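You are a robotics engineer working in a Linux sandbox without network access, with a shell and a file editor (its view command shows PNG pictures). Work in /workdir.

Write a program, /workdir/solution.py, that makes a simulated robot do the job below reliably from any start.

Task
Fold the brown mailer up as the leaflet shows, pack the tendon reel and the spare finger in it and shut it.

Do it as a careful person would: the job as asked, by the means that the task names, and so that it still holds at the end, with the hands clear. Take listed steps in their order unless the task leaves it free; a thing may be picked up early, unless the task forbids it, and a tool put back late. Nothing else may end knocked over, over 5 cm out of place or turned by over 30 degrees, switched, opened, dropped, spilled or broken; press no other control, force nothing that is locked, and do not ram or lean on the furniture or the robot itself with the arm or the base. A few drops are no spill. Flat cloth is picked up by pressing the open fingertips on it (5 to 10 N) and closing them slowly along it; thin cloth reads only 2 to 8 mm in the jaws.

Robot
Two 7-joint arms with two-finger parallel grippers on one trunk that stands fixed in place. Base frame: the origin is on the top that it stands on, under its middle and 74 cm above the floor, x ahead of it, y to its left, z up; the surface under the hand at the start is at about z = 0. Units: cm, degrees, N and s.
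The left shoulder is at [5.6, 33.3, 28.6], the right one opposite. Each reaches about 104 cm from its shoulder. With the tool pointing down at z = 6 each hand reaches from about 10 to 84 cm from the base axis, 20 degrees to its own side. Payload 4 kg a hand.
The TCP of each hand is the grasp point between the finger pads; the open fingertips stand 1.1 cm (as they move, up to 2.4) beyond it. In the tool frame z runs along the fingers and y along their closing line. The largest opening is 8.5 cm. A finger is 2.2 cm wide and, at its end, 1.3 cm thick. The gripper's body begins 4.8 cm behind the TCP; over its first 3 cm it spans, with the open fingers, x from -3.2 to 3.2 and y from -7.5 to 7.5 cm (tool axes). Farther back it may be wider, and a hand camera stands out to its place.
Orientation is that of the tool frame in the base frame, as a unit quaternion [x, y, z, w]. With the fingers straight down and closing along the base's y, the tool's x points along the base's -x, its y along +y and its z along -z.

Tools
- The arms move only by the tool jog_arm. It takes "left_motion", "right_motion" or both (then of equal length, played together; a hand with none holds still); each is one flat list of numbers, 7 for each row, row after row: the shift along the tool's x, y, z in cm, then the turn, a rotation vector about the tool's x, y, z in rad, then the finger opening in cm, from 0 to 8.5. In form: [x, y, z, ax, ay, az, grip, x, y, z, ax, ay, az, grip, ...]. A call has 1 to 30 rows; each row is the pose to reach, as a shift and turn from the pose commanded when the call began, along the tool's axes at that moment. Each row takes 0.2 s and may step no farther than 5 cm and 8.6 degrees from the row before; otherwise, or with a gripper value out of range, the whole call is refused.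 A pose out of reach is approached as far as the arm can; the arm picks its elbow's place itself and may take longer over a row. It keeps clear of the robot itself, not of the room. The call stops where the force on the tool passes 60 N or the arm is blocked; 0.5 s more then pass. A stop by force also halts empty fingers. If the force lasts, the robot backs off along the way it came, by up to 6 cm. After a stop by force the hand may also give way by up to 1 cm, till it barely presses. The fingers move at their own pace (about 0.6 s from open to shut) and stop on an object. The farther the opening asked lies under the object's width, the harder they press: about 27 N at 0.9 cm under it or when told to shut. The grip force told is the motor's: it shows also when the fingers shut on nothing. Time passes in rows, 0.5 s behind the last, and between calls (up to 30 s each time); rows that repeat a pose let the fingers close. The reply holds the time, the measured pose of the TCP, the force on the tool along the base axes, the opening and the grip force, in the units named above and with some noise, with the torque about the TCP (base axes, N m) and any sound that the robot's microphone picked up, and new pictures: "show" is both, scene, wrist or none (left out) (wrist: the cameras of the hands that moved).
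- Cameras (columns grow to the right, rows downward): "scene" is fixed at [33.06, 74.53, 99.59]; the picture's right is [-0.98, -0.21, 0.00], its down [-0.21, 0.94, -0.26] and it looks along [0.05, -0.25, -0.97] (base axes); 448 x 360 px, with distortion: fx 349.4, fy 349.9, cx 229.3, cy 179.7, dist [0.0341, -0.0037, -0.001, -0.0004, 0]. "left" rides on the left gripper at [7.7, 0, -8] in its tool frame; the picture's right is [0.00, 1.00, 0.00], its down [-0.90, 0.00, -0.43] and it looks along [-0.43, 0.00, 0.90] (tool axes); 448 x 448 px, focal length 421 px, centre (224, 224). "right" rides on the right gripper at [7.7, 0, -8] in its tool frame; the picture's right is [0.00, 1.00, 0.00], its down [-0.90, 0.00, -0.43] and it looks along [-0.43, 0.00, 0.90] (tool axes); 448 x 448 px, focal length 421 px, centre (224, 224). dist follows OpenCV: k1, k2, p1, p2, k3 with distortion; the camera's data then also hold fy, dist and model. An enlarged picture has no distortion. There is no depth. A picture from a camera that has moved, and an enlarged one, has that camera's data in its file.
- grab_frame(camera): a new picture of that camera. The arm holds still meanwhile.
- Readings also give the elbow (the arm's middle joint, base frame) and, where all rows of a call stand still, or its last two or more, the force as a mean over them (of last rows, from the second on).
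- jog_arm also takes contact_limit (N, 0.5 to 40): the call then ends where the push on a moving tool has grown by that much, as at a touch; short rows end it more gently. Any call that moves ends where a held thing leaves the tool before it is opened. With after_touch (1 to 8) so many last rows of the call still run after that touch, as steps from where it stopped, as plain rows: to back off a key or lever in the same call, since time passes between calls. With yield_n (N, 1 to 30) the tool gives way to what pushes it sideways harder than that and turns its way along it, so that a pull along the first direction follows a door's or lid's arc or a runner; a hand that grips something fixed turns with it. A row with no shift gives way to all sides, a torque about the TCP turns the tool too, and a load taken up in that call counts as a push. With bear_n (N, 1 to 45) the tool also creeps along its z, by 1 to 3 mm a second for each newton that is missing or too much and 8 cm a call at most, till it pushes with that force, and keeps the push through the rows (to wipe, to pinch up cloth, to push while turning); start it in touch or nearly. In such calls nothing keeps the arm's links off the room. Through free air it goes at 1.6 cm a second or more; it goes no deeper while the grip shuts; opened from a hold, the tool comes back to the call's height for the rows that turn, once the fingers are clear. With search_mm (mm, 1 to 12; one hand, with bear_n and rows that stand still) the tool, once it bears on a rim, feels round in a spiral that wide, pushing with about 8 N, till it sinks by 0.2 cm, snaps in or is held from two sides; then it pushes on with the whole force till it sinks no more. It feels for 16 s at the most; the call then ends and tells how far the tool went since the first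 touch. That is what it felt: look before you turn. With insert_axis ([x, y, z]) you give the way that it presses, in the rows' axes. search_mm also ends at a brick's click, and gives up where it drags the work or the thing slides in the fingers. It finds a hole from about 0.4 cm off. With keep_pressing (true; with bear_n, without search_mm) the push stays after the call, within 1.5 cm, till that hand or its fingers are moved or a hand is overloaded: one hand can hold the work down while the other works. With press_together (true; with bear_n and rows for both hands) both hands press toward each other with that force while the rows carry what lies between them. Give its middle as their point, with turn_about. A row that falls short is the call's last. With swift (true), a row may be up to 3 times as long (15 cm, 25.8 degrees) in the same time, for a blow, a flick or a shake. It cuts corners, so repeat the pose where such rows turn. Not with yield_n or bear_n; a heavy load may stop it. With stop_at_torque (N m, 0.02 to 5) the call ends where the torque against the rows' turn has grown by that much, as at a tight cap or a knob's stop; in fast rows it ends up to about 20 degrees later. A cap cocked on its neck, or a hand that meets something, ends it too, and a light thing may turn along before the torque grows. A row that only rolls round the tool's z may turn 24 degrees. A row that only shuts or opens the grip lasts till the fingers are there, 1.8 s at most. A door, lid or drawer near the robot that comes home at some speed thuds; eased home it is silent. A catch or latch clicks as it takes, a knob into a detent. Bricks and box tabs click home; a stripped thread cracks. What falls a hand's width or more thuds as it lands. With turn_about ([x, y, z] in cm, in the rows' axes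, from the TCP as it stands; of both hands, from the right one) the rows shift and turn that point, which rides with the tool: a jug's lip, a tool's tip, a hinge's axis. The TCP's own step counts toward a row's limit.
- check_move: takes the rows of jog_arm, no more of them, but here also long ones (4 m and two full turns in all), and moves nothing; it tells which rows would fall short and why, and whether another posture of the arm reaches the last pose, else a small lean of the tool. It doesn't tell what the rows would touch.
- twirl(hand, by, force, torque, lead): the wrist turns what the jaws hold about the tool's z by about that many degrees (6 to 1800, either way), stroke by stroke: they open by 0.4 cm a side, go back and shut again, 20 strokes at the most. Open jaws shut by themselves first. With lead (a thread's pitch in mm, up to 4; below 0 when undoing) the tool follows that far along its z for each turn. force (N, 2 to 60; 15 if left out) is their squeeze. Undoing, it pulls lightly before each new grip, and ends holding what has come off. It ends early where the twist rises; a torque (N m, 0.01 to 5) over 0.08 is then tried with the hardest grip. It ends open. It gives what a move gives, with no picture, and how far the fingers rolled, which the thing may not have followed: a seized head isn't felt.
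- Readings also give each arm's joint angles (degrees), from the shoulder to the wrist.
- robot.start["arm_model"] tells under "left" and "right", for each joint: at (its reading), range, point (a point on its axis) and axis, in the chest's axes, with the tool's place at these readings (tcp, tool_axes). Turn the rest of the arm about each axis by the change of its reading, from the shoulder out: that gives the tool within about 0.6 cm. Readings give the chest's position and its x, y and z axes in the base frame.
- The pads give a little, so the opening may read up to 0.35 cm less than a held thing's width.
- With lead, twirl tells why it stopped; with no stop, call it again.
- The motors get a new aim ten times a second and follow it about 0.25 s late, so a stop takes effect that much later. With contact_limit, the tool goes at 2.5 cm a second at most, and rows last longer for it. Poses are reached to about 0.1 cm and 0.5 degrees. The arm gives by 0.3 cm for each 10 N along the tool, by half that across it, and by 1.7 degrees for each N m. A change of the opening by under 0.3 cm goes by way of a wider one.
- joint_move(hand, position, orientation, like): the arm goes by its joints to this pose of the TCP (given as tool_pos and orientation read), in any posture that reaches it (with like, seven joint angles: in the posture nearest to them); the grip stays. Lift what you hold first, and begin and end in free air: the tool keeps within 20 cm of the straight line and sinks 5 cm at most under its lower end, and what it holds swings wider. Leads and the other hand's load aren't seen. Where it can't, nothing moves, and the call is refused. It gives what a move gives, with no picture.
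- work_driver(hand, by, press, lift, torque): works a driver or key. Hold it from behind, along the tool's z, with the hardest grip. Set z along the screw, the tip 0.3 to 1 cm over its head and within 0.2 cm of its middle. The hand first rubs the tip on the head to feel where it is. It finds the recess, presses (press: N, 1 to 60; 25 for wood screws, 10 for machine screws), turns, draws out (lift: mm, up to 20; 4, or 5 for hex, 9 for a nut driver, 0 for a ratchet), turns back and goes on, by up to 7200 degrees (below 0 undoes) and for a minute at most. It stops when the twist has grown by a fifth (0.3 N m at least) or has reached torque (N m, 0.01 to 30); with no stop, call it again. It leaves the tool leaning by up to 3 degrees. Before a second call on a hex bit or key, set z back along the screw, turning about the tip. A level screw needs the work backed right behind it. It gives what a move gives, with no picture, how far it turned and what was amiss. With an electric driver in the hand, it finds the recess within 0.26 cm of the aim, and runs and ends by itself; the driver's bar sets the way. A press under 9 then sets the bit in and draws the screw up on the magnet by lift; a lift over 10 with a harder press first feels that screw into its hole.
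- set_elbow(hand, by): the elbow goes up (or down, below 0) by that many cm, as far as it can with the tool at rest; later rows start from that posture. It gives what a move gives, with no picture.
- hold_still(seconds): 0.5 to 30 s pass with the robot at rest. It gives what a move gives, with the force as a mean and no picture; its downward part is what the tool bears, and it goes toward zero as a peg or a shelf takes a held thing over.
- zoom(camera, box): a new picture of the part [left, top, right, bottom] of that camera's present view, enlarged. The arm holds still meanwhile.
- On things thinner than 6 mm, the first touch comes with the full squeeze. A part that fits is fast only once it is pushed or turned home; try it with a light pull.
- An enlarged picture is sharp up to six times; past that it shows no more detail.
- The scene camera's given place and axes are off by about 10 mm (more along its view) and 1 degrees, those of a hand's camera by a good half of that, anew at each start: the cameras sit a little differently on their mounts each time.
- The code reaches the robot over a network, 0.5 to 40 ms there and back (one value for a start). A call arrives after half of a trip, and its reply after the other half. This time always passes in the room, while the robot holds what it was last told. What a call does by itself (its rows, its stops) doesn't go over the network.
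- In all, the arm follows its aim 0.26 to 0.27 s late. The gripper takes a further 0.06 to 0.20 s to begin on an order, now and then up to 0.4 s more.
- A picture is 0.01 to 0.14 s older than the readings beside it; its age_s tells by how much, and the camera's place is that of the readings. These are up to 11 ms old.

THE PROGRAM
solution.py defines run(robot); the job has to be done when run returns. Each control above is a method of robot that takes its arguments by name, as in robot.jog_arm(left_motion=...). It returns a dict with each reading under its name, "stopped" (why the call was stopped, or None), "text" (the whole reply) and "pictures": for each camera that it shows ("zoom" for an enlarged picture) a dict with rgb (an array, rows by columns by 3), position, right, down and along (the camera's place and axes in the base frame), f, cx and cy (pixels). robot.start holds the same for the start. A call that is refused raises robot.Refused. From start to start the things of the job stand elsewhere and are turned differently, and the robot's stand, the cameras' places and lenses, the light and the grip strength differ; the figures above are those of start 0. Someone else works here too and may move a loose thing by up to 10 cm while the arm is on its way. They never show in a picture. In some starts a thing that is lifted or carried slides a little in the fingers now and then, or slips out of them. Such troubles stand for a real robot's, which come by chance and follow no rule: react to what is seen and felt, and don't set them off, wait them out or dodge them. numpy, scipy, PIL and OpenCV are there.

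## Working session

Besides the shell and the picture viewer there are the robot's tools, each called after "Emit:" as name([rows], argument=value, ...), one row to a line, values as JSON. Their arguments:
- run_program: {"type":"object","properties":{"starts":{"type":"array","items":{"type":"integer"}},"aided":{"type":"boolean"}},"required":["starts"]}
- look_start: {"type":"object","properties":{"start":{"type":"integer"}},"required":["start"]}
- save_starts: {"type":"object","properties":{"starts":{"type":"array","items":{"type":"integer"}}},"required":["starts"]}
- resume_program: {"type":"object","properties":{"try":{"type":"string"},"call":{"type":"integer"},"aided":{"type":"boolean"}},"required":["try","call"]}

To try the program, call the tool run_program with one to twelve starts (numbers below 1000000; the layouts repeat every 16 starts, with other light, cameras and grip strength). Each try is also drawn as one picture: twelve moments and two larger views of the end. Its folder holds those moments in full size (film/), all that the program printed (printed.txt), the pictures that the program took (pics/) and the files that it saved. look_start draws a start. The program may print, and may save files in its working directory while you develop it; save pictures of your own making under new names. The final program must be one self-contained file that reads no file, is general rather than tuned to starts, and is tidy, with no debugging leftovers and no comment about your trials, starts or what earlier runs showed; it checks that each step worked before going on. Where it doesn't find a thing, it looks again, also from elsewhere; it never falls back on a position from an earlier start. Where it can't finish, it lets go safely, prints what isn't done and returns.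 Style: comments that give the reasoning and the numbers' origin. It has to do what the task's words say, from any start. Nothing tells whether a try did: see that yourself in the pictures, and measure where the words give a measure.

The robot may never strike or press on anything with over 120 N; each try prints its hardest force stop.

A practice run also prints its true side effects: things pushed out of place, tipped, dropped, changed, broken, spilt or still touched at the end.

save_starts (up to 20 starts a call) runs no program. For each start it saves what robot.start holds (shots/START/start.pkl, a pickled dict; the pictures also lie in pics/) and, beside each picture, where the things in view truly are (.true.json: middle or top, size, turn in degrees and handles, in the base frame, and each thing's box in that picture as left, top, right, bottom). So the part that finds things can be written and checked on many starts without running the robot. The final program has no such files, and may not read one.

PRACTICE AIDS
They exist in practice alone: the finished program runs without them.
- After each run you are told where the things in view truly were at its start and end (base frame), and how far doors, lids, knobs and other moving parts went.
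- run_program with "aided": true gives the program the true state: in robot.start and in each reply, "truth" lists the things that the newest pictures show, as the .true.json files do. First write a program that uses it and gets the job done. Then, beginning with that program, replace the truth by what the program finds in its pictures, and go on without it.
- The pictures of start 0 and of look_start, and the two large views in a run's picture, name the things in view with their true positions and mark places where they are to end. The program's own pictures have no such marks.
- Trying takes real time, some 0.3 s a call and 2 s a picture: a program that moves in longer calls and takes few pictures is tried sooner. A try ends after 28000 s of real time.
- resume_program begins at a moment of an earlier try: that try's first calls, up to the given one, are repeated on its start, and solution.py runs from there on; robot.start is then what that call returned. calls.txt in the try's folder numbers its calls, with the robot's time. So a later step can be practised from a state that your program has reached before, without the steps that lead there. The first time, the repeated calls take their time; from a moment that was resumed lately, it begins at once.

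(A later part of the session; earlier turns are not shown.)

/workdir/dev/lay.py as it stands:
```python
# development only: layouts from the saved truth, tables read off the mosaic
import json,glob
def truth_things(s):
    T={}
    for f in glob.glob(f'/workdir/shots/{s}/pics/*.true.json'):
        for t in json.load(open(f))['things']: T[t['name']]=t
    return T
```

```bash
cd /workdir && cat src/c_plan.py src/d_arms.py
```

```text
# ---------------------------------------------------------------------------- the room

Table = namedtuple('Table', 'yaw low high')        # extent along its own axes; its +Y is towards the wall
Thing = namedtuple('Thing', 'site size')           # lying on the table: (x, y, yaw) and its box


def to_local(site, points):
    return (np.asarray(points, float) - [site[0], site[1], 0]) @ rot(Z, site[2])


def box_distance(points, low, high):
    beyond = np.maximum(np.subtract(low, points), points - high)
    return norm(np.maximum(beyond, 0)) + np.minimum(beyond.max(-1), 0)


def rod_distance(points, a, b, radius):
    a, b = np.array(a, float), np.array(b, float)
    along = np.clip((points - a) @ (b - a) / ((b - a) @ (b - a)), 0, 1)
    return norm(points - a - along[..., None] * (b - a)) - radius


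class Room:
    """Distance to everything that must not be touched, kept on a grid."""
    CORNER, CELL, SHAPE = np.array([-66, -105, 0.]), 1.5, (112, 141, 56)

    def __init__(self, table, leaflet):
        self.table = table
        self.points = p = self.CORNER + np.moveaxis(np.indices(self.SHAPE, 'f4'), 0, -1) * self.CELL
        far = 300
        parts = [rod_distance(p, shoulder - 40 * Z, shoulder, 4.7) for shoulder in SHOULDER.values()]
        parts += [np.maximum(norm(p[..., :2] + (1.5, 0)) - 4.6, p[..., 2] - 9),   # the trunk's foot,
                  box_distance(p, (-12, -3, 8), (8, 3, 13)),                   # its bracket
                  rod_distance(p, (-1, 0, 10), (-22, 0, 75), 3.5)]            # and its pole
        q = to_local(leaflet, p)                                              # an easel leaning back
        parts.append(np.maximum(box_distance(q, (-21.3, -9.8, -9), (21.3, far, 27)),
                                -(q[..., 1] + 9.8) * 0.87 + q[..., 2] * 0.49))
        # The wall is behind the table, and other furniture, with things on it, may stand at its ends.
        q = to_local((0, 0, table.yaw), p)
        parts.append(table.high[1] + 1 - q[..., 1])
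        end = np.minimum(table.high[0] - q[..., 0], q[..., 0] - table.low[0])
        parts += [np.maximum(end + 3, q[..., 2] - 20), np.maximum(end + 10, q[..., 2] - 38)]
        self.fixed = self.grid = np.minimum.reduce(parts).astype('f4')

    def set_things(self, things):
        self.grid = self.fixed.copy()
        for thing in things:
            q = to_local(thing.site, self.points[:, :, :12])
            half = np.array(thing.size) / 2
            near = box_distance(q, -half * [1, 1, 9], half * [1, 1, 2])
            self.grid[:, :, :12] = np.minimum(self.grid[:, :, :12], near)

    def gap(self, points):
        index = np.moveaxis((np.asarray(points) - self.CORNER) / self.CELL, -1, 0)
        return ndimage.map_coordinates(self.grid, index, order=1, mode='nearest')

    def arm_gap(self, balls):
        """The two balls next to the shoulder are left out: they always overlap its own column."""
        keep = np.r_[:len(BALLS) + 5, -3:0]
        return (self.gap(balls[..., keep, :]) - ARM_RADII[keep]).min(-1)

    def on_table(self, points):
        """How far inside the table's edge."""
        q = to_local((0, 0, self.table.yaw), points)[..., :2]
        return np.minimum(q - self.table.low, self.table.high - q).min(-1)


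# ---------------------------------------------------------------------------- choosing strokes and sites

def placed(sites, poses):
    """Poses of the mailer frame in the base frame, for one site or an array of them."""
    sites = np.asarray(sites, float)
    sites = sites.reshape(sites.shape[:-1] + (1,) * (np.ndim(poses.p) - 1) + (3,))
    turn = rot(Z, sites[..., 2])
    return Pose(apply(turn, poses.p) + sites * [1, 1, 0], turn @ poses.R, poses.grip)


def comfort(room, hand, poses):
    """Least margin of each pose, to the joints' limits and (less 1 cm) to the room."""
    ease = posture(hand, poses.p, poses.R)[2]
    fine = ease > 0
    balls = arm_balls(hand, poses.p[fine], poses.R[fine], np.broadcast_to(poses.grip, ease.shape)[fine])[0]
    ease[fine] = np.minimum(ease[fine], room.arm_gap(balls) - 1)
    return ease


def margins(room, step, sites, worker):
    """Margins of all of a step's strokes and holds at these sites; over 3 cm is as good as any."""
    strokes = comfort(room, worker, placed(sites, step.keys)).min(-1)
    holding = placed(sites, step.hold_poses)
    holds = np.minimum(comfort(room, OTHER[worker], holding), room.on_table(holding.p + holding.R[..., 2] * 2) - 4.5)
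    return (np.minimum(strokes, np.minimum(3 * step.stroke_room, 3)),
            np.minimum(holds, np.minimum(3 * step.hold_room, 3)))


def best_margin(room, step, sites):
    """For each site, the margin of the step's best pair of stroke and hold."""
    best = np.full(len(sites), -9.)
    for worker, k in itertools.product(HANDS, range(0, len(sites), 100)):
        strokes, holds = margins(room, step.prepare(), sites[k:k + 100], worker)
        pairs = np.minimum(np.minimum(strokes[:, :, None], holds[:, None]), 2 * step.apart)
        best[k:k + 100] = np.maximum(best[k:k + 100], pairs.max((1, 2)))
    return best


Plan = namedtuple('Plan', 'margin worker stroke hold')


def plans(room, step, site, held=None):
    """The ways to do a step where the mailer lies, best first; `held` is the (hand, hold) in use."""
    options = []
    for worker in HANDS:
        strokes, holds = margins(room, step.prepare(), site, worker)
        pairs = np.minimum(np.minimum(strokes[:, None], holds), 2 * step.apart)
        merit = pairs + 0.15 * (strokes[:, None] + holds + np.minimum(step.apart, 4))
        merit += step.keys.R[:, 2, 2, 2, None] * -2 + step.hold_poses.R[:, 2, 2] * -1      # upright is stiffer
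        merit += [held is not None and held[0] != worker and held[1] is hold for hold in step.holds]
        options += [(-merit[i, j], pairs[i, j], worker, i, j) for i, j in zip(*np.nonzero(pairs > 0))]
    for _, margin, worker, i, j in sorted(options)[:400]:
        working = arm_balls(worker, *placed(site, Pose(*(part[i] for part in step.keys))))[0]
        holding = arm_balls(OTHER[worker], *placed(site, step.holds[j].pose))[0]
        links = slice(len(BALLS) - 2, None)
        if min(balls_gap(working, ARM_RADII, holding[links], ARM_RADII[links]).min(),
               balls_gap(working[:, links], ARM_RADII[links], holding, ARM_RADII).min()) > 2.5:
            yield Plan(margin, worker, step.strokes[i], step.holds[j])


class Slides:
    """All the sites that the card can be slid to without brushing anything, and the ways there."""
    REACH, CELL, TURN = 32, 1.0, 5

    def __init__(self, room, site, folds):
        self.room = room
        rim = np.concatenate([on_panel(name, along_outline(panel.outline, 3), folds) for name, panel in PANELS.items()])
        self.rim = rim[np.unique((rim / 1.5).round(), axis=0, return_index=True)[1]]
        steps = np.arange(-self.REACH, self.REACH + 1) * self.CELL
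        # A flat blank can only be drawn along under the fingertips, which does not turn it.
        turns = np.arange(0, 360, self.TURN) if 'front wall' in folds else [0]
        self.sites = site + np.stack(np.meshgrid(steps, steps, turns, indexing='ij'), -1)
        # A card that starts close to something may keep that distance at first.
        self.start = np.array(site, float)
        self.least = min(self.clearance(self.start) - 0.15, 1.2)
        free = np.stack([self.is_free(layer) for layer in np.moveaxis(self.sites, 2, 0)], -1)
        index = np.arange(free.size).reshape(free.shape)
        links = []
        for move in itertools.product((-1, 0, 1), repeat=3):
            if move > (0, 0, 0) and abs(move[2]) < len(turns):
                neighbour = np.roll(index, move, (0, 1, 2))
                both = free & free.flat[neighbour]
                both[[0, -1]] = both[:, [0, -1]] = False
                cost = norm(np.multiply(move, (self.CELL, self.CELL, self.TURN * 0.2)))
                links.append((index[both], neighbour[both], np.full(both.sum(), cost)))
        a, b, cost = map(np.concatenate, zip(*links))
        self.cost, self.previous = dijkstra(sparse.csr_matrix((cost, (a, b)), shape=(free.size,) * 2), False,
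                                            index[self.REACH, self.REACH, 0], return_predecessors=True)
        self.coarse = (index[2::3, 2::3, ::2] if len(turns) > 1 else index[::2, ::2]).ravel()
        self.sites = self.sites.reshape(-1, 3)

    def clearance(self, sites):
        return self.room.gap(placed(sites, Pose(self.rim, np.eye(3), 0)).p).min(-1)

    def is_free(self, sites):
        corners = placed(sites, Pose(np.pad(PANELS['base'].outline, ((0, 0), (0, 1))), np.eye(3), 0)).p
        support = self.room.on_table(corners)
        away = norm((sites - self.start)[..., :2]) + abs(wrap((sites - self.start)[..., 2])) * 0.2
        free = (support.mean(-1) > 4) | (away < 6)
        free[free] = self.clearance(sites[free]) > np.minimum(self.least + 0.08 * away[free], 1.2)
        return free

    def route(self, goal):
        """Sites along the way to one of self.sites, with the grid's stairs cut off."""
        cells = [goal]
        while self.previous[cells[-1]] >= 0:
            cells.append(self.previous[cells[-1]])
        sites = self.sites[cells[::-1]]
        sites[:, 2] = np.unwrap(sites[:, 2], period=360)
        route, k = [sites[0]], 0
        while k < len(sites) - 1:
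            for j in range(len(sites) - 1, k, -1):
                line = np.linspace(sites[k], sites[j], j - k + 1)[1:]
                if j == k + 1 or self.is_free(line).all():
                    break
            route += list(line)
            k = j
        return np.array(route)


def better_sites(room, slides, steps):
    """Indices of reachable sites that suit the longest run of the coming steps, best first."""
    cells = slides.coarse[np.isfinite(slides.cost[slides.coarse])]
    cells = cells[slides.clearance(slides.sites[cells]) > min(slides.least, 1.2)]
    least, runs = np.full(len(cells), 2.), []
    for step in steps:
        least = np.minimum(least, best_margin(room, step, slides.sites[cells]))
        cells, least = cells[least > 0.4], least[least > 0.4]
        if not len(cells):
            break
        order = np.argsort(slides.cost[cells] * 0.02 - least)
        runs.append(cells[order[:12]])
        cells, least = cells[order[:900]], least[order[:900]]
    return [cell for run in runs[::-1] for cell in run]


# ---------------------------------------------------------------------------- ways through free air

def polar(hand, pose):
    """A pose as heading and distance from the arm's column, height, lean (2) and roll.

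    Straight lines in these numbers never turn the camera through the column's direction, where
    the last joint ends.
    """
    offset, axis = pose.p - SHOULDER[hand], pose.R[:, 2]
    lean = np.degrees(np.arccos(np.clip(-axis[2], -1, 1))) * -axis[:2] / (norm(axis[:2]) + 1e-12)
    straight = leaned(pose.R, lean + 1e-12, -norm(lean))
    return np.array([heading(offset), norm(offset[:2]), pose.p[2], *lean, wrap(heading(straight[:, 0]) - heading(offset))])


def from_polar(hand, rows, grip):
    rows = np.asarray(rows, float)
    p = SHOULDER[hand] * [1, 1, 0] + rot(Z, rows[:, 0])[..., 0] * rows[:, 1:2] + rows[:, 2:3] * Z
    lean = Rotation.from_rotvec(np.radians(np.stack([-rows[:, 4], rows[:, 3], 0 * rows[:, 0]], -1))).as_matrix()
    return Pose(p, lean @ upright(rows[:, 0] + rows[:, 5]), np.full(len(rows), grip))


POLAR_CM = np.array([0.75, 1, 1, 0.5, 0.5, 0.4])                 # what a unit of each is worth as a way


def air_route(room, hand, start, goal, other_balls, card_dots, load=()):
    """Poses from start to goal that keep clear of everything, or None.

    Tried in turn: straight, up and over, and by way of random poses.  `load` are balls (x, y, z,
    radius) in the tool frame.  Next to its ends a way need be no roomier than they are.
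    """
    a, b = polar(hand, start), polar(hand, goal)
    load = np.reshape(load, (-1, 4))

    def rough(poses):
        balls, ease = arm_balls(hand, *poses)
        gaps = [ease + 1.5, room.arm_gap(balls), balls_gap(balls, ARM_RADII, other_balls, ARM_RADII) - 0.5,
                (balls[..., 2] - ARM_RADII).min(-1) - 0.5]
        if len(load):
            carried = poses.p[:, None] + load[:, :3] @ np.swapaxes(poses.R, -1, -2)
            gaps += [(room.gap(carried) - load[:, 3]).min(-1), balls_gap(carried, load[:, 3], card_dots, np.zeros(len(card_dots))),
                     balls_gap(carried, load[:, 3], other_balls, ARM_RADII)]
        return np.array(gaps)

    def fine(poses):
        return np.array([hand_gap(Pose(*pose), card_dots) for pose in zip(*poses)])

    def candidates():
        yield [a, b]
        for height in (max(a[2], b[2]) + 3, 14, 20, 26, 32, 38):
            up = [np.r_[end[:2], max(end[2], height), end[3:]] for end in (a, b)]
            yield [a, *up, b]
            yield [a, up[0], np.r_[(a[0] + b[0]) / 2, 42, height, 0, 0, (a[5] + b[5]) / 2], up[1], b]
        random = np.random.default_rng(0)
        for k in range(600):
            spread = np.array([14, 8, 6, 12, 12, 25]) * (0.5 + k / 400)
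            ends = [polar(hand, backed_off(end, random.uniform(0, 9))) + [0, 0, random.uniform(0, 8), 0, 0, 0]
                    for end in (start, goal)]
            vias = [ends[0] + (ends[1] - ends[0]) * share + random.normal(size=6) * spread + [0, 0, 8, 0, 0, 0]
                    for share in ((0.5,) if k % 2 else (0.25, 0.75))]
            yield [a, ends[0], *vias, ends[1], b]

    at_ends = from_polar(hand, [a, b], goal.grip)
    rough_ends, fine_ends = rough(at_ends), fine(at_ends)
    for corners in candidates():
        rows = np.concatenate([[a]] + [np.linspace(u, v, int(norm((v - u) * POLAR_CM) / 1.5) + 2)[1:]
                                       for u, v in zip(corners, corners[1:])])
        gone = np.r_[0, np.cumsum(norm(np.diff(rows, axis=0) * POLAR_CM))]

        def wanted(ends):
            return np.minimum(np.minimum(ends[..., :1] + 0.05 * gone, ends[..., 1:] + 0.05 * (gone[-1] - gone)), 1.6) - 0.15

        poses = from_polar(hand, rows, goal.grip)
        if (rough(poses) >= wanted(rough_ends)).all() and (fine(poses) >= wanted(fine_ends)).all():
            return [Pose(*pose) for pose in zip(*poses)][1:]
    return None


def resting_poses(room, hand, near, avoid):
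    """High, upright poses for an idle hand that keep clear of these arm balls, nearest first."""
    rows = np.array(list(itertools.product(range(-150, 151, 12), (30, 38, 46, 54), (27, 34), [0], [0], (-90, 0, 90))))
    poses = from_polar(hand, rows, near.grip)
    balls = arm_balls(hand, *poses)[0]
    margin = np.minimum(comfort(room, hand, poses), balls_gap(balls[:, None], ARM_RADII, avoid, ARM_RADII).min(1) / 2.5)
    cost = norm((rows - polar(hand, near)) * POLAR_CM) - 12 * np.minimum(margin, 4)
    return [Pose(*(part[k] for part in poses)) for k in np.argsort(cost) if margin[k] > 1.5]


# ---------------------------------------------------------------------------- driving the arms

class Arms:
    """The robot's controls in terms of poses in the base frame."""

    def __init__(self, robot):
        self.robot, self.reading, self.clicks = robot, robot.start, 0
        self.aim = {hand: self.pose(hand) for hand in HANDS}     # what each hand was last told

    def pose(self, hand):
        return Pose(np.array(self.reading[f'{hand}_tool_pos'], float),
                    Rotation.from_quat(self.reading[f'{hand}_orientation']).as_matrix(),
                    float(np.clip(self.reading[f'{hand}_grip_width'], 0, OPEN)))

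    def force(self, hand):
        return np.array(self.reading.get(f'{hand}_mean force', self.reading[f'{hand}_wrist_force']), float)

    def torque(self, hand):
        """About the TCP, in N cm."""
        return np.array(self.reading[f'{hand}_wrist_torque'], float) * 100

    def balls(self, hand):
        return arm_balls(hand, *self.pose(hand), np.array(self.reading[f'{hand}_elbow'], float))[0]

    def take(self, reading):
        self.clicks += 'click' in reading['text']
        if 'left_tool_pos' in reading:
            self.reading = reading
        return reading

    def settle(self, hand):
        """Count from where the hand is; so does the robot after a stop."""
        self.aim[hand] = self.pose(hand)._replace(grip=self.aim[hand].grip)

    def move(self, hand, poses, stride=4.6, swing=8.2, **options):
        """Run through these poses, a row each or more if far apart.  Returns why it stopped."""
        rows, last = [], self.aim[hand]
        for pose in poses:
            turn = rotvec(last.R.T @ pose.R)
            count = int(max(norm(pose.p - last.p) / stride, np.degrees(norm(turn)) / swing)) + 1
            rows += [Pose(last.p + (pose.p - last.p) * share, last.R @ Rotation.from_rotvec(turn * share).as_matrix(), pose.grip)
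                     for share in np.arange(1, count + 1) / count]
            last = pose
        while rows:
            origin = self.aim[hand]
            batch = list(itertools.takewhile(lambda row: norm(rotvec(origin.R.T @ row.R)) < 2.6, rows[:30]))
            motion = [float(value) for row in batch
                      for value in (*(row.p - origin.p) @ origin.R, *rotvec(origin.R.T @ row.R), row.grip)]
            reading = self.take(self.robot.jog_arm(**{f'{hand}_motion': motion}, **options))
            self.aim[hand], rows = batch[-1], rows[len(batch):]
            if reading['stopped'] or 'bear_n' in options:
                self.settle(hand)
            if reading['stopped'] and 'held thing left' in reading['stopped']:
                # Also told when fingertips merely come off the card: go on from the nearest row.
                nearest = np.argmin([norm(row.p - self.aim[hand].p) for row in batch])
                rows = batch[nearest + 1:] + rows
            elif reading['stopped']:
                return reading['stopped']
        return None

    def shift(self, hand, by, **options):
        return self.move(hand, [self.aim[hand]._replace(p=self.aim[hand].p + by)], **options)

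    def grip(self, hand, opening):
        self.move(hand, [self.aim[hand]._replace(grip=opening)] * 5)

    def touch(self, hand, by, force, stride=0.2):
        """Go slowly until something is felt."""
        return self.shift(hand, by, stride=stride, contact_limit=force) is not None

    def bear(self, hand, poses, force, **options):
        """Run through poses while pushing straight down."""
        down = (-Z @ self.aim[hand].R).tolist()
        return self.move(hand, poses, bear_n=force, insert_axis=down, **options)
```

```bash
cd /workdir && cat src/g_job.py dev/aid.py dev/m1.py dev/tables.py dev/off.py
```

```text
# ---------------------------------------------------------------------------- the job

class Job:
    def __init__(self, robot):
        self.arms = Arms(robot)
        self.room = self.site = None
        self.folds = {}
        self.held = None                  # (hand, hold) while the card is being held
        self.anchor = None                # the holder's pose and the site when it first touched

    # ------------------------------------------------------------------ getting about

    def card_dots(self):
        return raised_dots({}) if self.site is None else to_world(self.site, raised_dots(self.folds))

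    def fly(self, hand, goal, load=()):
        """Take the hand through free air, if there is a way."""
        arms = self.arms
        arms.settle(hand)
        route = air_route(self.room, hand, arms.aim[hand], goal, arms.balls(OTHER[hand]), self.card_dots(), load)
        if route is None:
            return False
        # The route's poses are 1.5 cm apart: take longer strides except next to its ends.
        rows = [pose for k, pose in enumerate(route, 1 - len(route))
                if k % (2 if min(-k, k + len(route)) < 7 else 3) == 0]
        stopped = arms.move(hand, rows)
        miss = arms.pose(hand)
        if stopped or norm(miss.p - goal.p) > 1 or norm(rotvec(miss.R.T @ goal.R)) > 0.06:
            raise Trouble(f'the {hand} hand did not get where it was sent ({stopped or "out of reach"})')
        return True

    def make_way(self, hand, poses):
        """Put an idle hand where the other one can take these poses."""
        avoid = arm_balls(OTHER[hand], *poses)[0]
        if balls_gap(self.arms.balls(hand), ARM_RADII, avoid, ARM_RADII).min() < 4 or self.arms.pose(hand).p[2] < 25:
            avoid = np.concatenate([avoid, self.arms.balls(OTHER[hand])[None]])
            for pose in resting_poses(self.room, hand, self.arms.aim[hand], avoid)[:40:8]:
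                if self.fly(hand, pose):
                    return

    def travel(self, hand, goal, load=()):
        if self.fly(hand, goal, load):
            return
        if not self.held:
            self.make_way(OTHER[hand], stacked([goal]))
            if self.fly(hand, goal, load):
                return
        raise Trouble(f'no free way for the {hand} hand')

    # ------------------------------------------------------------------ holding the card

    def take_hold(self, hand, hold, force):
        arms = self.arms
        pose = placed(self.site, hold.pose)
        self.travel(hand, placed(self.site, hold.hover))
        if hold.kind == 'pinch':
            arms.move(hand, [pose._replace(p=pose.p - rot(Z, self.site[2]) @ Y * 0.6), pose], stride=1.5)
            arms.grip(hand, 0)
            self.anchor = pose, self.site
        else:
            arms.move(hand, [pose._replace(p=pose.p + Z * 0.7)], stride=1.5)
            if not arms.touch(hand, -1.3 * Z, 2.5):
                raise Trouble('nothing to hold down where the card should be')
            self.anchor = arms.pose(hand), self.site
            arms.bear(hand, [arms.aim[hand]] * 8, force, keep_pressing=True)
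            self.even_out(hand, force)
        self.held = hand, hold
        self.follow_holder()

    def even_out(self, hand, force):
        """The arm twists under load: share the push between both tips and take out any drag."""
        arms = self.arms
        for _ in range(3):
            pose, push, aim = arms.pose(hand), arms.force(hand), arms.aim[hand]
            tip = pose.p + pose.R[:, 2] * tip_z(pose.grip)
            axis = unit(np.cross(pose.R[:, 1], Z))
            torque = (arms.torque(hand) - np.cross(tip - pose.p, push)) @ axis
            if abs(torque) < 0.8 * force and norm(push[:2]) < 0.15 * force:
                break
            turn = rot(axis, torque * 0.02)                       # the wrist gives 0.017 degrees per N cm
            evened = Pose(tip + turn @ (aim.p - tip) + push * [1, 1, 0] / 35, turn @ aim.R, aim.grip)
            arms.bear(hand, [evened] * 4, force, keep_pressing=True)

    def follow_holder(self):
        """The card goes with the fingers that hold it, which give a little under load."""
        (then, site), now = self.anchor, self.arms.pose(self.held[0])
        turn = wrap(heading(now.R @ then.R.T @ X))
        tips = [pose.p + pose.R[:, 2] * tip_z(now.grip) for pose in (then, now)]
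        centre = tips[1] + rot(Z, turn) @ (site * [1, 1, 0] - tips[0])
        self.site = np.array([*centre[:2], site[2] + turn])

    def let_go(self):
        if not self.held:
            return
        arms, (hand, hold) = self.arms, self.held
        arms.settle(hand)
        if hold.kind == 'pinch':
            arms.grip(hand, hold.pose.grip)
        else:
            arms.bear(hand, [arms.aim[hand]] * 6, 2.5)            # ease off first, or the card is flicked along
            self.follow_holder()
            arms.shift(hand, Z * 1.5, stride=0.5)
        self.held = None
        arms.move(hand, [placed(self.site, hold.hover)], stride=2)

    def slide(self, route):
        """Draw the card along these sites, taking a new hold wherever the last one runs out."""
        arms, dots, k = self.arms, raised_dots(self.folds), 0
        unheld = raised_dots(self.folds, set(PANELS) - {'front wall'})
        pinched = 'front wall' in self.folds
        holds = [hold for hold in HOLDS if hold.kind in (('pinch',) if pinched else ('base', 'flap'))
                 and min(hand_gap(hold.pose, dots, slice(2, None)), hand_gap(hold.pose, unheld), hand_gap(hold.hover, dots)) > 0.5]
        poses = placed(route, stacked([hold.pose for hold in holds]))
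        support = 9 if pinched else self.room.on_table(poses.p + poses.R[..., 2] * 2) - 4.5
        margin = {hand: np.minimum(comfort(self.room, hand, poses), support) for hand in HANDS}
        while k < len(route) - 1:
            options = []
            for hand in HANDS:
                least = np.minimum.accumulate(margin[hand][k:])
                options += [(run - 1, min(least[run - 1, j], 3) - holds[j].pose.R[2, 2] * 4, hand, j)
                            for j, run in enumerate((least > 0.3).sum(0)) if run > 1]
            if not options:
                raise Trouble('no hand can slide the card any further')
            run, _, hand, j = max(options)
            self.let_go()
            self.make_way(OTHER[hand], Pose(poses.p[k:k + run + 1, j], poses.R[k:k + run + 1, j], OPEN))
            self.take_hold(hand, holds[j], 8)
            # Aim at the planned sites, whatever the hold has done to the card.
            aim = arms.aim[hand]
            grasp = Pose(to_local(self.site, aim.p), rot(Z, -self.site[2]) @ aim.R, aim.grip)
            rows = [placed(site, grasp) for site in route[k + 1:k + run + 1]]
            if pinched:
                arms.move(hand, [row._replace(p=row.p + Z * 0.1) for row in rows] + rows[-1:])
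            else:
                arms.bear(hand, [aim._replace(p=row.p) for row in rows], 8, stride=0.5)
            self.follow_holder()
            self.let_go()
            k += run

    # ------------------------------------------------------------------ bending

    def press_edge(self, hand, beside, out, push):
        """Bring a fingertip along the table until it presses on the card's edge, and on nothing else.

        The card is 2.4 mm thick and the arm finds its aim to 1 mm, so height and force are set
        from the readings.  Arm and card together give about 1 cm for 22 N.
        """
        arms, along = self.arms, np.cross(Z, out)
        arms.move(hand, [beside._replace(p=beside.p + Z * 0.6)], stride=1.5)
        if not arms.touch(hand, -1.0 * Z, 2.5):
            raise Trouble('the table was not felt beside the card')
        table = arms.pose(hand).p[2]
        arms.shift(hand, Z * max(arms.force(hand)[2], 0) / 33)
        arms.touch(hand, -out * 2.4, 3, 0.15)
        for _ in range(9):
            force, above = arms.force(hand), arms.pose(hand).p[2] - table
            missing, drag = push + 0.6 * min(max(force[2], 0), 2) - force @ out, force @ along
            self.eyes.probe(f'h{above:.2f}')  #dev
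            if above > CARD:
                return False
            if above > 0.04:
                change = -Z * (above + 0.03) + out * max(force @ out - 1.5, 0) / 22
            elif max(abs(missing), abs(drag)) > 0.22 * push or force[2] > 3.5:
                # Any drag along the edge would use up the friction that is to lift it.
                change = (along * drag - out * missing) / 22 + Z * max(force[2] - 2, 0) / 33
            else:
                return True
            arms.move(hand, [arms.aim[hand]._replace(p=arms.aim[hand].p + change)] * 3)
        return force @ out > 0.6 * push

    def start_flap(self, hand, lift, beside):
        """Lift a flat flap by its edge until it stays a little above the table.

        Returns where the tool met the edge, or None if the edge slipped off.
        """
        arms, turn = self.arms, rot(Z, self.site[2])
        out = turn @ lift.out
        pressing = self.press_edge(hand, beside, out, lift.push)
        felt, edge, carried = arms.pose(hand), arms.aim[hand], False
        if pressing:
            # The push is kept along the arc, also as a long flap bows and so shortens.
            preload = lift.push / 22
            arc = [edge._replace(p=edge.p + out * preload + turn @ swung(
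                       lift, angle, preload + 0.012 * lift.length * ramp(angle, 0, 22)))
                   for angle in lift.top * np.array([0.04, 0.1, 0.18, 0.28, 0.4, 0.55, 0.7, 0.85, 1, 1, 1])]
            arms.move(hand, arc)
            carried = norm(arms.force(hand)) > 0.9
            self.eyes.probe('top', True)  #dev
            arms.move(hand, [arc[7], arc[5], arc[5]._replace(p=arc[5].p + out * (preload + 2.2))])
        arms.move(hand, [beside._replace(p=felt.p + out * 1.8 + Z * 0.7)])
        self.eyes.probe('rest', True)  #dev
        return felt.p if carried else None

    def stroke(self, step, plan):
        arms, hand = self.arms, plan.worker
        path = [placed(self.site, pose) for pose in plan.stroke]
        self.travel(hand, path[0])
        if step.kind in ('wall', 'side'):
            for _ in range(3):
                felt = self.start_flap(hand, LIFTS[step.subject], path[1])
                if felt is not None:
                    break
            else:
                raise Trouble('the edge kept slipping off the finger')
            offset, path = felt - path[2].p, path[4:]
        elif step.kind == 'tuck':
            arms.move(hand, [path[1]], stride=1.5)
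            if not arms.touch(hand, -2.0 * Z, 2):
                raise Trouble('the edge of the tuck flap was not felt')
            offset, path = arms.aim[hand].p - path[2].p, path[3:]
        else:
            offset, path = 0, path[1:]
        self.eyes.note(step, plan, offset)
        stopped = self.eyes.run(hand, [pose._replace(p=pose.p + offset) for pose in path])
        if stopped:
            raise Trouble(stopped)

    def bend(self, step, coming):
        plan = next(plans(self.room, step, self.site, self.held), None)
        if plan is None or plan.margin < 0.3:
            self.let_go()
            slides = Slides(self.room, self.site, self.folds)
            for cell in better_sites(self.room, slides, coming):
                if next(plans(self.room, step, slides.sites[cell]), None):
                    self.slide(slides.route(cell))
                    self.eyes.find_card()
                    break
            plan = next(plans(self.room, step, self.site), None)
            if plan is None:
                raise Trouble('no place where both hands can work on the card')
        holder = OTHER[plan.worker]
        if not self.held or self.held[0] != holder or self.held[1] is not plan.hold:
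            self.let_go()
            self.make_way(plan.worker, placed(self.site, stacked([plan.hold.hover, plan.hold.pose])))
            self.take_hold(holder, plan.hold, 12 if plan.hold.kind == 'rim' else 25)
        self.stroke(step, plan)
        self.folds = step.after
        self.follow_holder()


# ======================= development stand-ins (truth) =======================
import pickle,os,time
from PIL import Image
np.set_printoptions(precision=2,suppress=True,linewidth=200)
TRUTH={}
def _take(self,r,old=Arms.take):
    for t in r.get('truth') or []:
        if t['name']!='lid': TRUTH[t['name'].replace('brown mailer ','')]=dict(t,at=r.get('t'))
    if r.get('stopped') and 'as much as was asked' not in r['stopped']: print('   stop:',r['stopped'][:150])
    for ln in r['text'].split('\n'):
        if 'out of reach' in ln or 'sound' in ln.lower() or 'click' in ln: print('   ~',ln[:200])
    NCALL[0]+=1
    return old(self,r)
NCALL=[-1]
Arms.take=_take
SHORT=lambda n:''.join(w[0] for w in n.split()) if n not in('lid','left lid wing','right lid wing') else {'lid':'lid','left lid wing':'lwing','right lid wing':'rwing'}[n]
def angles(): return ' '.join(f"{SHORT(k)}={t['now']:.0f}" for k,t in sorted(TRUTH.items()) if 'now' in t and abs(t['now'])>.6)
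def tsite(n): t=TRUTH[n]; return np.array([*t['centre'][:2],t['yaw']],float)
class Eyes:
    def __init__(s,job): s.job=job; job.arms.take(job.arms.robot.start); s.k=0; s.chunk=99
    def find_card(s):
        s.snap(); j=s.job; t=tsite('brown mailer')
        if j.site is not None: print('  site error',to_local(j.site,t*[1,1,0])[:2],wrap(t[2]-j.site[2]).round(1))
        j.site=t
    def snap(s,name=None,half=17):
        a=s.job.arms; j=s.job
        if not hasattr(s,'sc'): s.sc=a.take(a.robot.grab_frame(camera='scene'))['pictures']['scene']
        if j.site is None: return
        p=s.sc; d=to_world(j.site,[0,2,5])-p['position']; z=d@p['along']; u=p['f']*(d@p['right'])/z+p['cx']; v=p['f']*(d@p['down'])/z+p['cy']; w=p['f']*half/z
        r=a.take(a.robot.zoom(camera='scene',box=[int(b) for b in(max(0,u-w),max(0,v-w*.8),min(448,u+w),min(360,v+w*.8))]))
        s.k+=1; Image.fromarray(r['pictures']['zoom']['rgb']).save(f'z{s.k:02d}{name or ""}.png')
    def note(s,step,plan,offset):
        j=s.job; R=plan.stroke[2].R; H=plan.hold.pose
        print(f'{step.subject}: {plan.worker} margin {plan.margin:.1f} axis',-R[:,2],'cam',R[:,0],'tip',plan.stroke[2].p+R[:,2]*2.4,'| hold',plan.hold.kind,H.p+H.R[:,2]*2,-H.R[:,2],'| offset',rot(Z,-j.site[2])@(offset+np.zeros(3)),'call',NCALL[0])
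    def run(s,hand,path):
        a=s.job.arms; j=s.job
        for k in range(0,len(path),s.chunk):
            st=a.move(hand,path[k:k+s.chunk])
            if s.chunk<99:
                F=a.force(hand); e=a.pose(hand).p-a.aim[hand].p
                if getattr(s,'pics',0): s.snap()
                print(f'   {min(k+s.chunk,len(path))}/{len(path)} z{s.k} F',(F@rot(Z,j.site[2])).round(1),'err',e@rot(Z,j.site[2]),'g %.2f'%a.pose(hand).grip,angles())
            if st: return st
    def probe(s,label,look=False):
        j=s.job; a=j.arms; h=OTHER[j.held[0]]; F=a.force(h)@rot(Z,j.site[2])
        if look: a.take(a.robot.grab_frame(camera='scene'))
        print(f' [{label} {F.round(1)}',angles() if look else '',end=']\n' if label=='rest' else ']',flush=True)
    def report(s,label):
        s.snap(label.replace(' ','_')); j=s.job; t=tsite('brown mailer')
        print(f'== {label} t={j.arms.reading["t"]:.0f} call {NCALL[0]} z{s.k}:',angles(),'| site',j.site,'err',to_local(j.site,t*[1,1,0])[:2],wrap(t[2]-j.site[2]).round(1),TRUTH['brown mailer'].get('tilt'),flush=True)
def aided_job(robot,layout=None):
    job=Job(robot); job.eyes.snap()
    if layout is None: layout=min(LAY,key=lambda k:norm(LAY[k]['brown mailer']-tsite('brown mailer')))
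    job.room=Room(table_of(layout),LEAF.get(layout) or LAY[layout]['leaflet'])
    job.room.set_things([Thing(tsite(n) if n in TRUTH else LAY[layout][n],z) for n,z in(('tendon reel',(5,5,1.7)),('spare finger',(11.5,1.8,1.9))) if n in TRUTH or n in LAY[layout]])
    job.site=tsite('brown mailer'); return job
def save(job,k):
    pickle.dump(dict(k=k,site=job.site,folds=job.folds,call=NCALL[0]),open(f'state{k}.pkl','wb'))
def ft(job,label=''):
    a=job.arms; M=rot(Z,job.site[2]); r=a.reading; out=f'{label:8s}'
    for h in HANDS:
        P=a.pose(h); out+=f" {h[0]}: tip{to_local(job.site,P.p+P.R[:,2]*tip_z(P.grip))} F{(a.force(h)@M).round(1)} T{(np.array(r[h+'_wrist_torque'])@M*100).round(0)}"
    print(out,flush=True)
def run(robot):
    job=aided_job(robot,2); steps=leaflet_steps()
    for k,step in enumerate(steps[:8]):
        job.eyes.chunk=6 if k in(1,2,6) else 99
        job.eyes.pics=k==6
        job.bend(step,steps[k:8]); job.eyes.report(step.subject)
        want=[n for n in step.after if step.after[n]!=step.before.get(n)]
        if any(n in TRUTH and TRUTH[n]['now']<30 for n in want): return
# (yaw, low, high) per layout, rough
U1={0:86,1:88,2:88,3:88,4:90,5:76,6:86,7:88,8:86,9:86,10:86,11:76,12:60,15:86}
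def table_of(s):
    s%=16
    if s==13: return Table(-90,np.array([-48,-7.]),np.array([72,63.]))
    if s==14: return Table(90,np.array([-61,-31.]),np.array([59,39.]))
    return Table(-135,np.array([-U1[s],-29.]),np.array([120-U1[s],41.]))
LEAF={4:(58,17,-135),14:(-25,-22,90)}

LAY={0: {'brown mailer': (23.5, 43.9, -108), 'tendon reel': (57.8, 48.8, 62), 'spare finger': (43.0, 64.9, -116), 'leaflet': (61.1, 22.2, -132)}, 1: {'brown mailer': (24.4, 38.9, -125), 'tendon reel': (54.5, 49.3, 73), 'spare finger': (43.5, 65.4, -147), 'leaflet': (57.0, 15.4, -140)}, 2: {'brown mailer': (27.5, 43.4, -108), 'tendon reel': (49.2, 59.3, 172), 'spare finger': (38.3, 64.7, -44), 'leaflet': (57.6, 15.3, -138)}, 3: {'brown mailer': (27.3, 42.4, -99), 'tendon reel': (54.5, 58.3, -154), 'spare finger': (38.5, 62.0, 118), 'leaflet': (56.8, 19.4, -128)}, 4: {'brown mailer': (29.5, 40.4, 173), 'tendon reel': (62.4, 61.5, -93), 'spare finger': (40.8, 59.9, 36)}, 5: {'brown mailer': (28.1, 37.4, 152), 'tendon reel': (47.4, 46.3, 112), 'spare finger': (35.7, 58.2, -154), 'leaflet': (45.4, 5.0, -139)}, 6: {'brown mailer': (28.7, 44.7, -84), 'tendon reel': (58.1, 48.9, -175), 'spare finger': (49.9, 63.7, -88), 'leaflet': (53.2, 13.4, -126)}, 7: {'brown mailer': (27.7, 42.6, -152), 'tendon reel': (55.9, 53.7, -5), 'spare finger': (44.3, 64.1, 22), 'leaflet': (58.0, 20.4, -123)}, 8: {'brown mailer': (21.5, 45.5, -120), 'tendon reel': (47.4, 50.9, -120), 'spare finger': (42.9, 65.3, 176), 'leaflet': (51.0, 6.7, -138)}, 9: {'brown mailer': (26.4, 39.6, -158), 'tendon reel': (55.7, 57.7, -153), 'spare finger': (52.3, 42.0, 34), 'leaflet': (59.7, 15.3, -138)}, 10: {'brown mailer': (27.9, 39.6, -151), 'tendon reel': (53.4, 45.9, -89), 'spare finger': (43.7, 64.9, -131), 'leaflet': (58.6, 16.8, -135)},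 11: {'brown mailer': (24.4, 33.0, -64), 'tendon reel': (29.9, 56.1, 11), 'spare finger': (46.9, 53.6, -49), 'leaflet': (47.5, 7.9, -124)}, 12: {'brown mailer': (17.5, 20.1, -76), 'tendon reel': (40.1, 41.9, -162), 'spare finger': (27.2, 47.2, -86), 'leaflet': (47.7, 7.7, -130)}, 13: {'brown mailer': (12.5, 10.9, -80), 'tendon reel': (18.9, 32.5, -85), 'spare finger': (33.0, 35.0, -45), 'leaflet': (49.2, 5.1, -93)}, 14: {'brown mailer': (19.0, -21.0, 99), 'tendon reel': (28.0, -43.8, 81), 'spare finger': (19.8, -55.6, -101)}, 15: {'brown mailer': (28.1, 41.9, -109), 'tendon reel': (53.7, 51.0, 12), 'spare finger': (45.7, 66.3, 177), 'leaflet': (61.9, 21.8, -141)}}
import sys,time,glob,pickle,os
exec(''.join(open(f).read() for f in sorted(glob.glob('/workdir/src/[abc]_*.py'))+['/workdir/dev/lay.py','/workdir/dev/tables.py']))
np.set_printoptions(precision=1,suppress=True,linewidth=200)
def world(s):
    T=truth_things(s); site=lambda t:np.array([*t['centre'][:2],t['yaw']])
    room=Room(table_of(s),LEAF.get(s) or site(T['leaflet']))
    things=[Thing(site(T[n]),T[n]['size']) for n in('tendon reel','spare finger') if n in T]
    room.set_things(things); return room,site(T['brown mailer']),things
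if __name__=='__main__':
    steps=[s.prepare() for s in leaflet_steps()]
    for s in map(int,sys.argv[1:]):
        t=time.time(); room,site,things=world(s); print('== layout',s,site)
        k=0; line=''
        while k<len(steps):
            if k==8: room.set_things([])
            p=next(plans(room,steps[k],site),None)
            if p is None or p.margin<.3:
                sl=Slides(room,site,steps[k].before); c=better_sites(room,sl,steps[k:8] if k<8 else steps[k:])
                c=[i for i in c if next(plans(room,steps[k],sl.sites[i]),None)]
                if not c: line+=f'\n   STUCK at {steps[k].subject} reachable {np.isfinite(sl.cost).sum()} least {sl.least:.1f}'; break
                site=sl.sites[c[0]]; line+=f'\n   slide {sl.cost[c[0]]:.0f} to {site}: '; p=next(plans(room,steps[k],site))
            line+=f' {k}{p.worker[0]}{p.margin:.1f}'; k+=1
        print(line,f'  ({time.time()-t:.0f}s)',flush=True)
```

```bash
cd /workdir && ./build dev/m1.py && cat build && cat sheet
```

```text
#!/bin/sh
# ./build main.py : src parts + development stand-ins + a main
cat src/[a-d]_*.py src/g_*.py dev/tables.py dev/aid.py "$@" > solution.py; python -m py_compile solution.py
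#!/usr/bin/env python3
import sys
from PIL import Image, ImageDraw
# sheet out cols scale files...
out,cols,sc=sys.argv[1],int(sys.argv[2]),float(sys.argv[3]); F=sys.argv[4:]
I=[Image.open(f).convert('RGB') for f in F]
w=int(max(i.width for i in I)*sc); h=int(max(i.height for i in I)*sc)
W=Image.new('RGB',(w*cols,h*((len(I)+cols-1)//cols)))
for k,(i,f) in enumerate(zip(I,F)):
    j=i.resize((int(i.width*sc),int(i.height*sc)),Image.LANCZOS); ImageDraw.Draw(j).text((3,3),f.split('/')[-1][:-4],fill=(0,255,255)); W.paste(j,((k%cols)*w,(k//cols)*h))
W.save(out)
```

Emit:
run_program(starts=[2], aided=true)

```text
start 2: the program ran to its end; ended at 129 s after 88 calls; force stops 0; side effects: wh mailer right inner is still touched; picture: runs/028_start2/film.png
truly, at the start (base frame, cm): brown mailer middle [27.5, 43.4, 0.1], turned -108.0 degrees; tendon reel middle [49.2, 59.3, 0.9], turned 172.0 degrees; brown mailer inside top [27.9, 43.3, 0.3], turned -108.0 degrees; spare finger middle [38.3, 64.7, 1.0], turned -44.0 degrees; brown mailer back wall middle [35.3, 40.9, 0.1], turned to -0.0 degrees (shut 90.0, open 0.0); leaflet middle [57.6, 15.3, 13.3], turned -138.0 degrees; brown mailer left back ear middle [38.4, 51.0, 0.1], turned to 0.0 degrees (shut 90.0, open 0.0); brown mailer lid middle [42.9, 38.4, 0.1], turned to -0.0 degrees (shut 90.0, open 0.0); brown mailer left lid wing middle [46.0, 47.8, 0.1], turned to 0.0 degrees (shut 90.0, open 0.0); brown mailer left outer wall middle [31.2, 54.6, 0.1], turned to -0.0 degrees (shut 90.0, open 0.0); brown mailer left wall top middle [32.2, 57.7, 0.1], turned to -0.0 degrees (shut 90.0, open 0.0); brown mailer tuck flap middle [50.2, 36.0, 0.1], turned to -0.0 degrees (shut 90.0, open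 0.0); brown mailer right back ear middle [31.8, 30.8, 0.1], turned to 0.0 degrees (shut 90.0, open 0.0); brown mailer right lid wing middle [39.8, 28.9, 0.1], turned to 0.0 degrees (shut 90.0, open 0.0); brown mailer left inner wall middle [33.2, 60.8, 0.1], turned to -0.0 degrees (shut 90.0, open 0.0); brown mailer front wall middle [19.8, 45.9, 0.1], turned to 0.0 degrees (shut 90.0, open 0.0)
truly, at the end (base frame, cm): brown mailer middle [27.7, 43.9, 0.2], turned -109.0 degrees; tendon reel middle [49.2, 59.3, 0.9], turned 172.0 degrees; brown mailer inside top [28.1, 43.7, 0.3], turned -109.0 degrees; spare finger middle [38.3, 64.7, 1.0], turned -44.0 degrees; brown mailer right inner wall middle [21.7, 26.6, 0.1], turned to 0.7 degrees (shut 90.0, open 0.0); brown mailer right wall top middle [22.8, 29.7, 0.1], turned to -0.0 degrees (shut 90.0, open 0.0); brown mailer right outer wall middle [23.9, 32.8, 0.2], turned to -0.7 degrees (shut 90.0, open 0.0); brown mailer right front ear middle [18.5, 35.8, 2.9], turned to -1.0 degrees (shut 90.0, open 0.0); brown mailer right back ear middle [31.8, 31.2, 0.2], turned to 0.1 degrees (shut 90.0, open 0.0); brown mailer right lid wing middle [39.7, 29.2, 0.9], turned to 0.0 degrees (shut 90.0, open 0.0); brown mailer front wall middle [21.9, 45.9, 3.0], turned to 70.5 degrees (shut 90.0, open 0.0); brown mailer back wall middle [35.4, 41.2, 0.2], turned to -0.5 degrees (shut 90.0, open 0.0); brown mailer lid middle [42.9, 38.6, 0.9], turned to 9.4 degrees (shut 90.0, open 0.0); brown mailer tuck flap middle [50.1, 36.1, 2.1], turned to 0.4 degrees (shut 90.0, open 0.0); brown mailer left lid wing middle [46.2, 48.0, 0.9], turned to -0.0 degrees (shut 90.0, open 0.0); brown mailer left back ear middle [38.8, 51.3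, 0.2], turned to 0.2 degrees (shut 90.0, open 0.0)
truly, parts that move: brown mailer back wall turns from 90 (shut) to 0 (open) degrees: -0 at the start, -0.8 to 14.6 on the way, -0.5 at the end; brown mailer left back ear turns from 90 (shut) to 0 (open) degrees: 0 at the start, 0 to 0.3 on the way, 0.2 at the end; brown mailer lid turns from 90 (shut) to 0 (open) degrees: -0 at the start, -0 to 37 on the way, 9.4 at the end; brown mailer left lid wing turns from 90 (shut) to 0 (open) degrees: 0 at the start, 0 to 0 on the way, -0 at the end; brown mailer left outer wall turns from 90 (shut) to 0 (open) degrees: -0 at the start, -0.2 to 0.1 on the way, -0.2 at the end; brown mailer left wall top turns from 90 (shut) to 0 (open) degrees: -0 at the start, -0 to -0 on the way, -0 at the end; brown mailer tuck flap turns from 90 (shut) to 0 (open) degrees: -0 at the start, -0 to 6.9 on the way, 0.4 at the end; brown mailer right back ear turns from 90 (shut) to 0 (open) degrees: 0 at the start, 0 to 0.1 on the way, 0.1 at the end
 [h0.05 [-0.9  0.1  0.2] ] [h-0.01 [-0.1 -0.9 -0.1] ] [h-0.01 [-1.1 -6.3  0.1] ] [top [-0.1  0.3  0.3] ] [rest [-0.3 -0.2 -0.6] ]
 [h-0.05 [-0.9 -0.9  3.6] ] [h0.00 [-0.1 -0.1  0.6] ] [h0.04 [-0.1  0.2 -0.1] ] [h0.04 [-0.   0.1 -0. ] ] [h-0.02 [ 0.  -1.   1.5] ] [h-0.02 [-0.6 -1.8  2.7] ] [h-0.02 [ 0.1 -0.5  1.8] ] [h-0.01 [ 0.1 -5.   0. ] ] [h-0.01 [-0.4 -6.6  0.6] ] [top [-0.2 -0.2  0. ] fw=3] [rest [-0.   0.1  0.4] fw=3]
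 [h-0.01 [ 0.5 -0.3  0.1] ] [h0.00 [-0.6 -0.3  1.7] ] [h-0.02 [ 0.1 -1.9  3.1] ] [h-0.01 [ 0.1  0.1 -0. ] ] [h0.02 [-0.2 -0.2  0. ] ] [h-0.04 [ 0.1 -2.7  1.6] ] [h-0.02 [ 0.1 -6.7  0.4] ] [top [ 0.5 -4.7  0.4] fw=40] [rest [-0.2 -0.7 -0.1] fw=17]
front wall: left margin 3.0 axis [-0.24 -0.    0.97] cam [ 0. -1.  0.] tip [ -4.8  -12.25   0.17] | hold base [3.4  3.63 0.74] [0.31 0.53 0.79] | offset [-0.07  0.37 -0.01] call 51
== front wall t=72 call 54 z1: fw=71 lfe=-1 rfe=-1 | site [  27.88   43.76 -108.58] err [0.14 0.07] -1.4 0
   stop: stopped in row 6 (right hand): the held thing left the tool; the commanded pose is now the measured one
 [h-0.02 [-0.1 -1.9  3.4] ] [h-0.01 [0.1 1.3 2.1] ] [h0.00 [-0.2  1.4  0.2] ] [h0.03 [-0.3  2.4  0. ] ] [top [-1.2  3.6  1.5] bw=14 fw=70 lfe=-1 lid=19 rfe=-1 tf=6] [rest [ 0.2 -0.3  0.9] bw=-1 fw=70 lfe=-1 lid=2 rfe=-1 riw=1 row=-1 tf=1]
back wall: left margin 3.0 axis [-0.24 -0.    0.97] cam [ 0. -1.  0.] tip [-2.8  27.75  0.17] | hold flap [17.63 -0.04  0.39] [0.3  0.17 0.94] | offset [0.01 0.12 0.04] call 79
   6/47 z1 F [0.2 4.2 0.2] err [ 0.07  0.48 -0.05] g 0.00 bw=4 fw=70 lfe=-1 lid=11 rfe=-1 tf=2
   12/47 z1 F [ 1.   1.3 -0.2] err [-0.01  0.23 -0.02] g 0.00 bw=15 fw=70 lfe=-1 lid=37 rfe=-1 riw=1 tf=7
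   18/47 z1 F [-0.3 -0.8  0.1] err [-0.04  0.29  0.07] g 0.00 fw=70 lfe=-1 lid=9 rfe=-1 riw=1 row=-1
   24/47 z1 F [-0.  -0.3 -0.5] err [0.09 0.34 0.13] g 0.00 fw=70 lfe=-1 lid=9 rfe=-1 riw=1 row=-1
   30/47 z1 F [0.9 0.5 0.3] err [-0.14  0.24 -0.05] g 0.00 fw=70 lfe=-1 lid=9 rfe=-1 riw=1 row=-1
   36/47 z1 F [-0.1  0.   0. ] err [-0.14  0.28 -0.03] g 0.00 fw=70 lfe=-1 lid=9 rfe=-1 riw=1 row=-1
   42/47 z1 F [-0.   0.7 -0.6] err [-0.12  0.09  0.  ] g 0.00 fw=70 lfe=-1 lid=9 rfe=-1 riw=1 row=-1
   47/47 z1 F [-0.5 -0.2  0. ] err [-0.14  0.44  0.03] g 0.00 fw=70 lfe=-1 lid=9 rfe=-1 riw=1 row=-1
== back wall t=129 call 88 z2: fw=70 lfe=-1 lid=9 rfe=-1 riw=1 row=-1 | site [  27.76   43.98 -107.7 ] err [ 0.09 -0.04] -1.3 0
```

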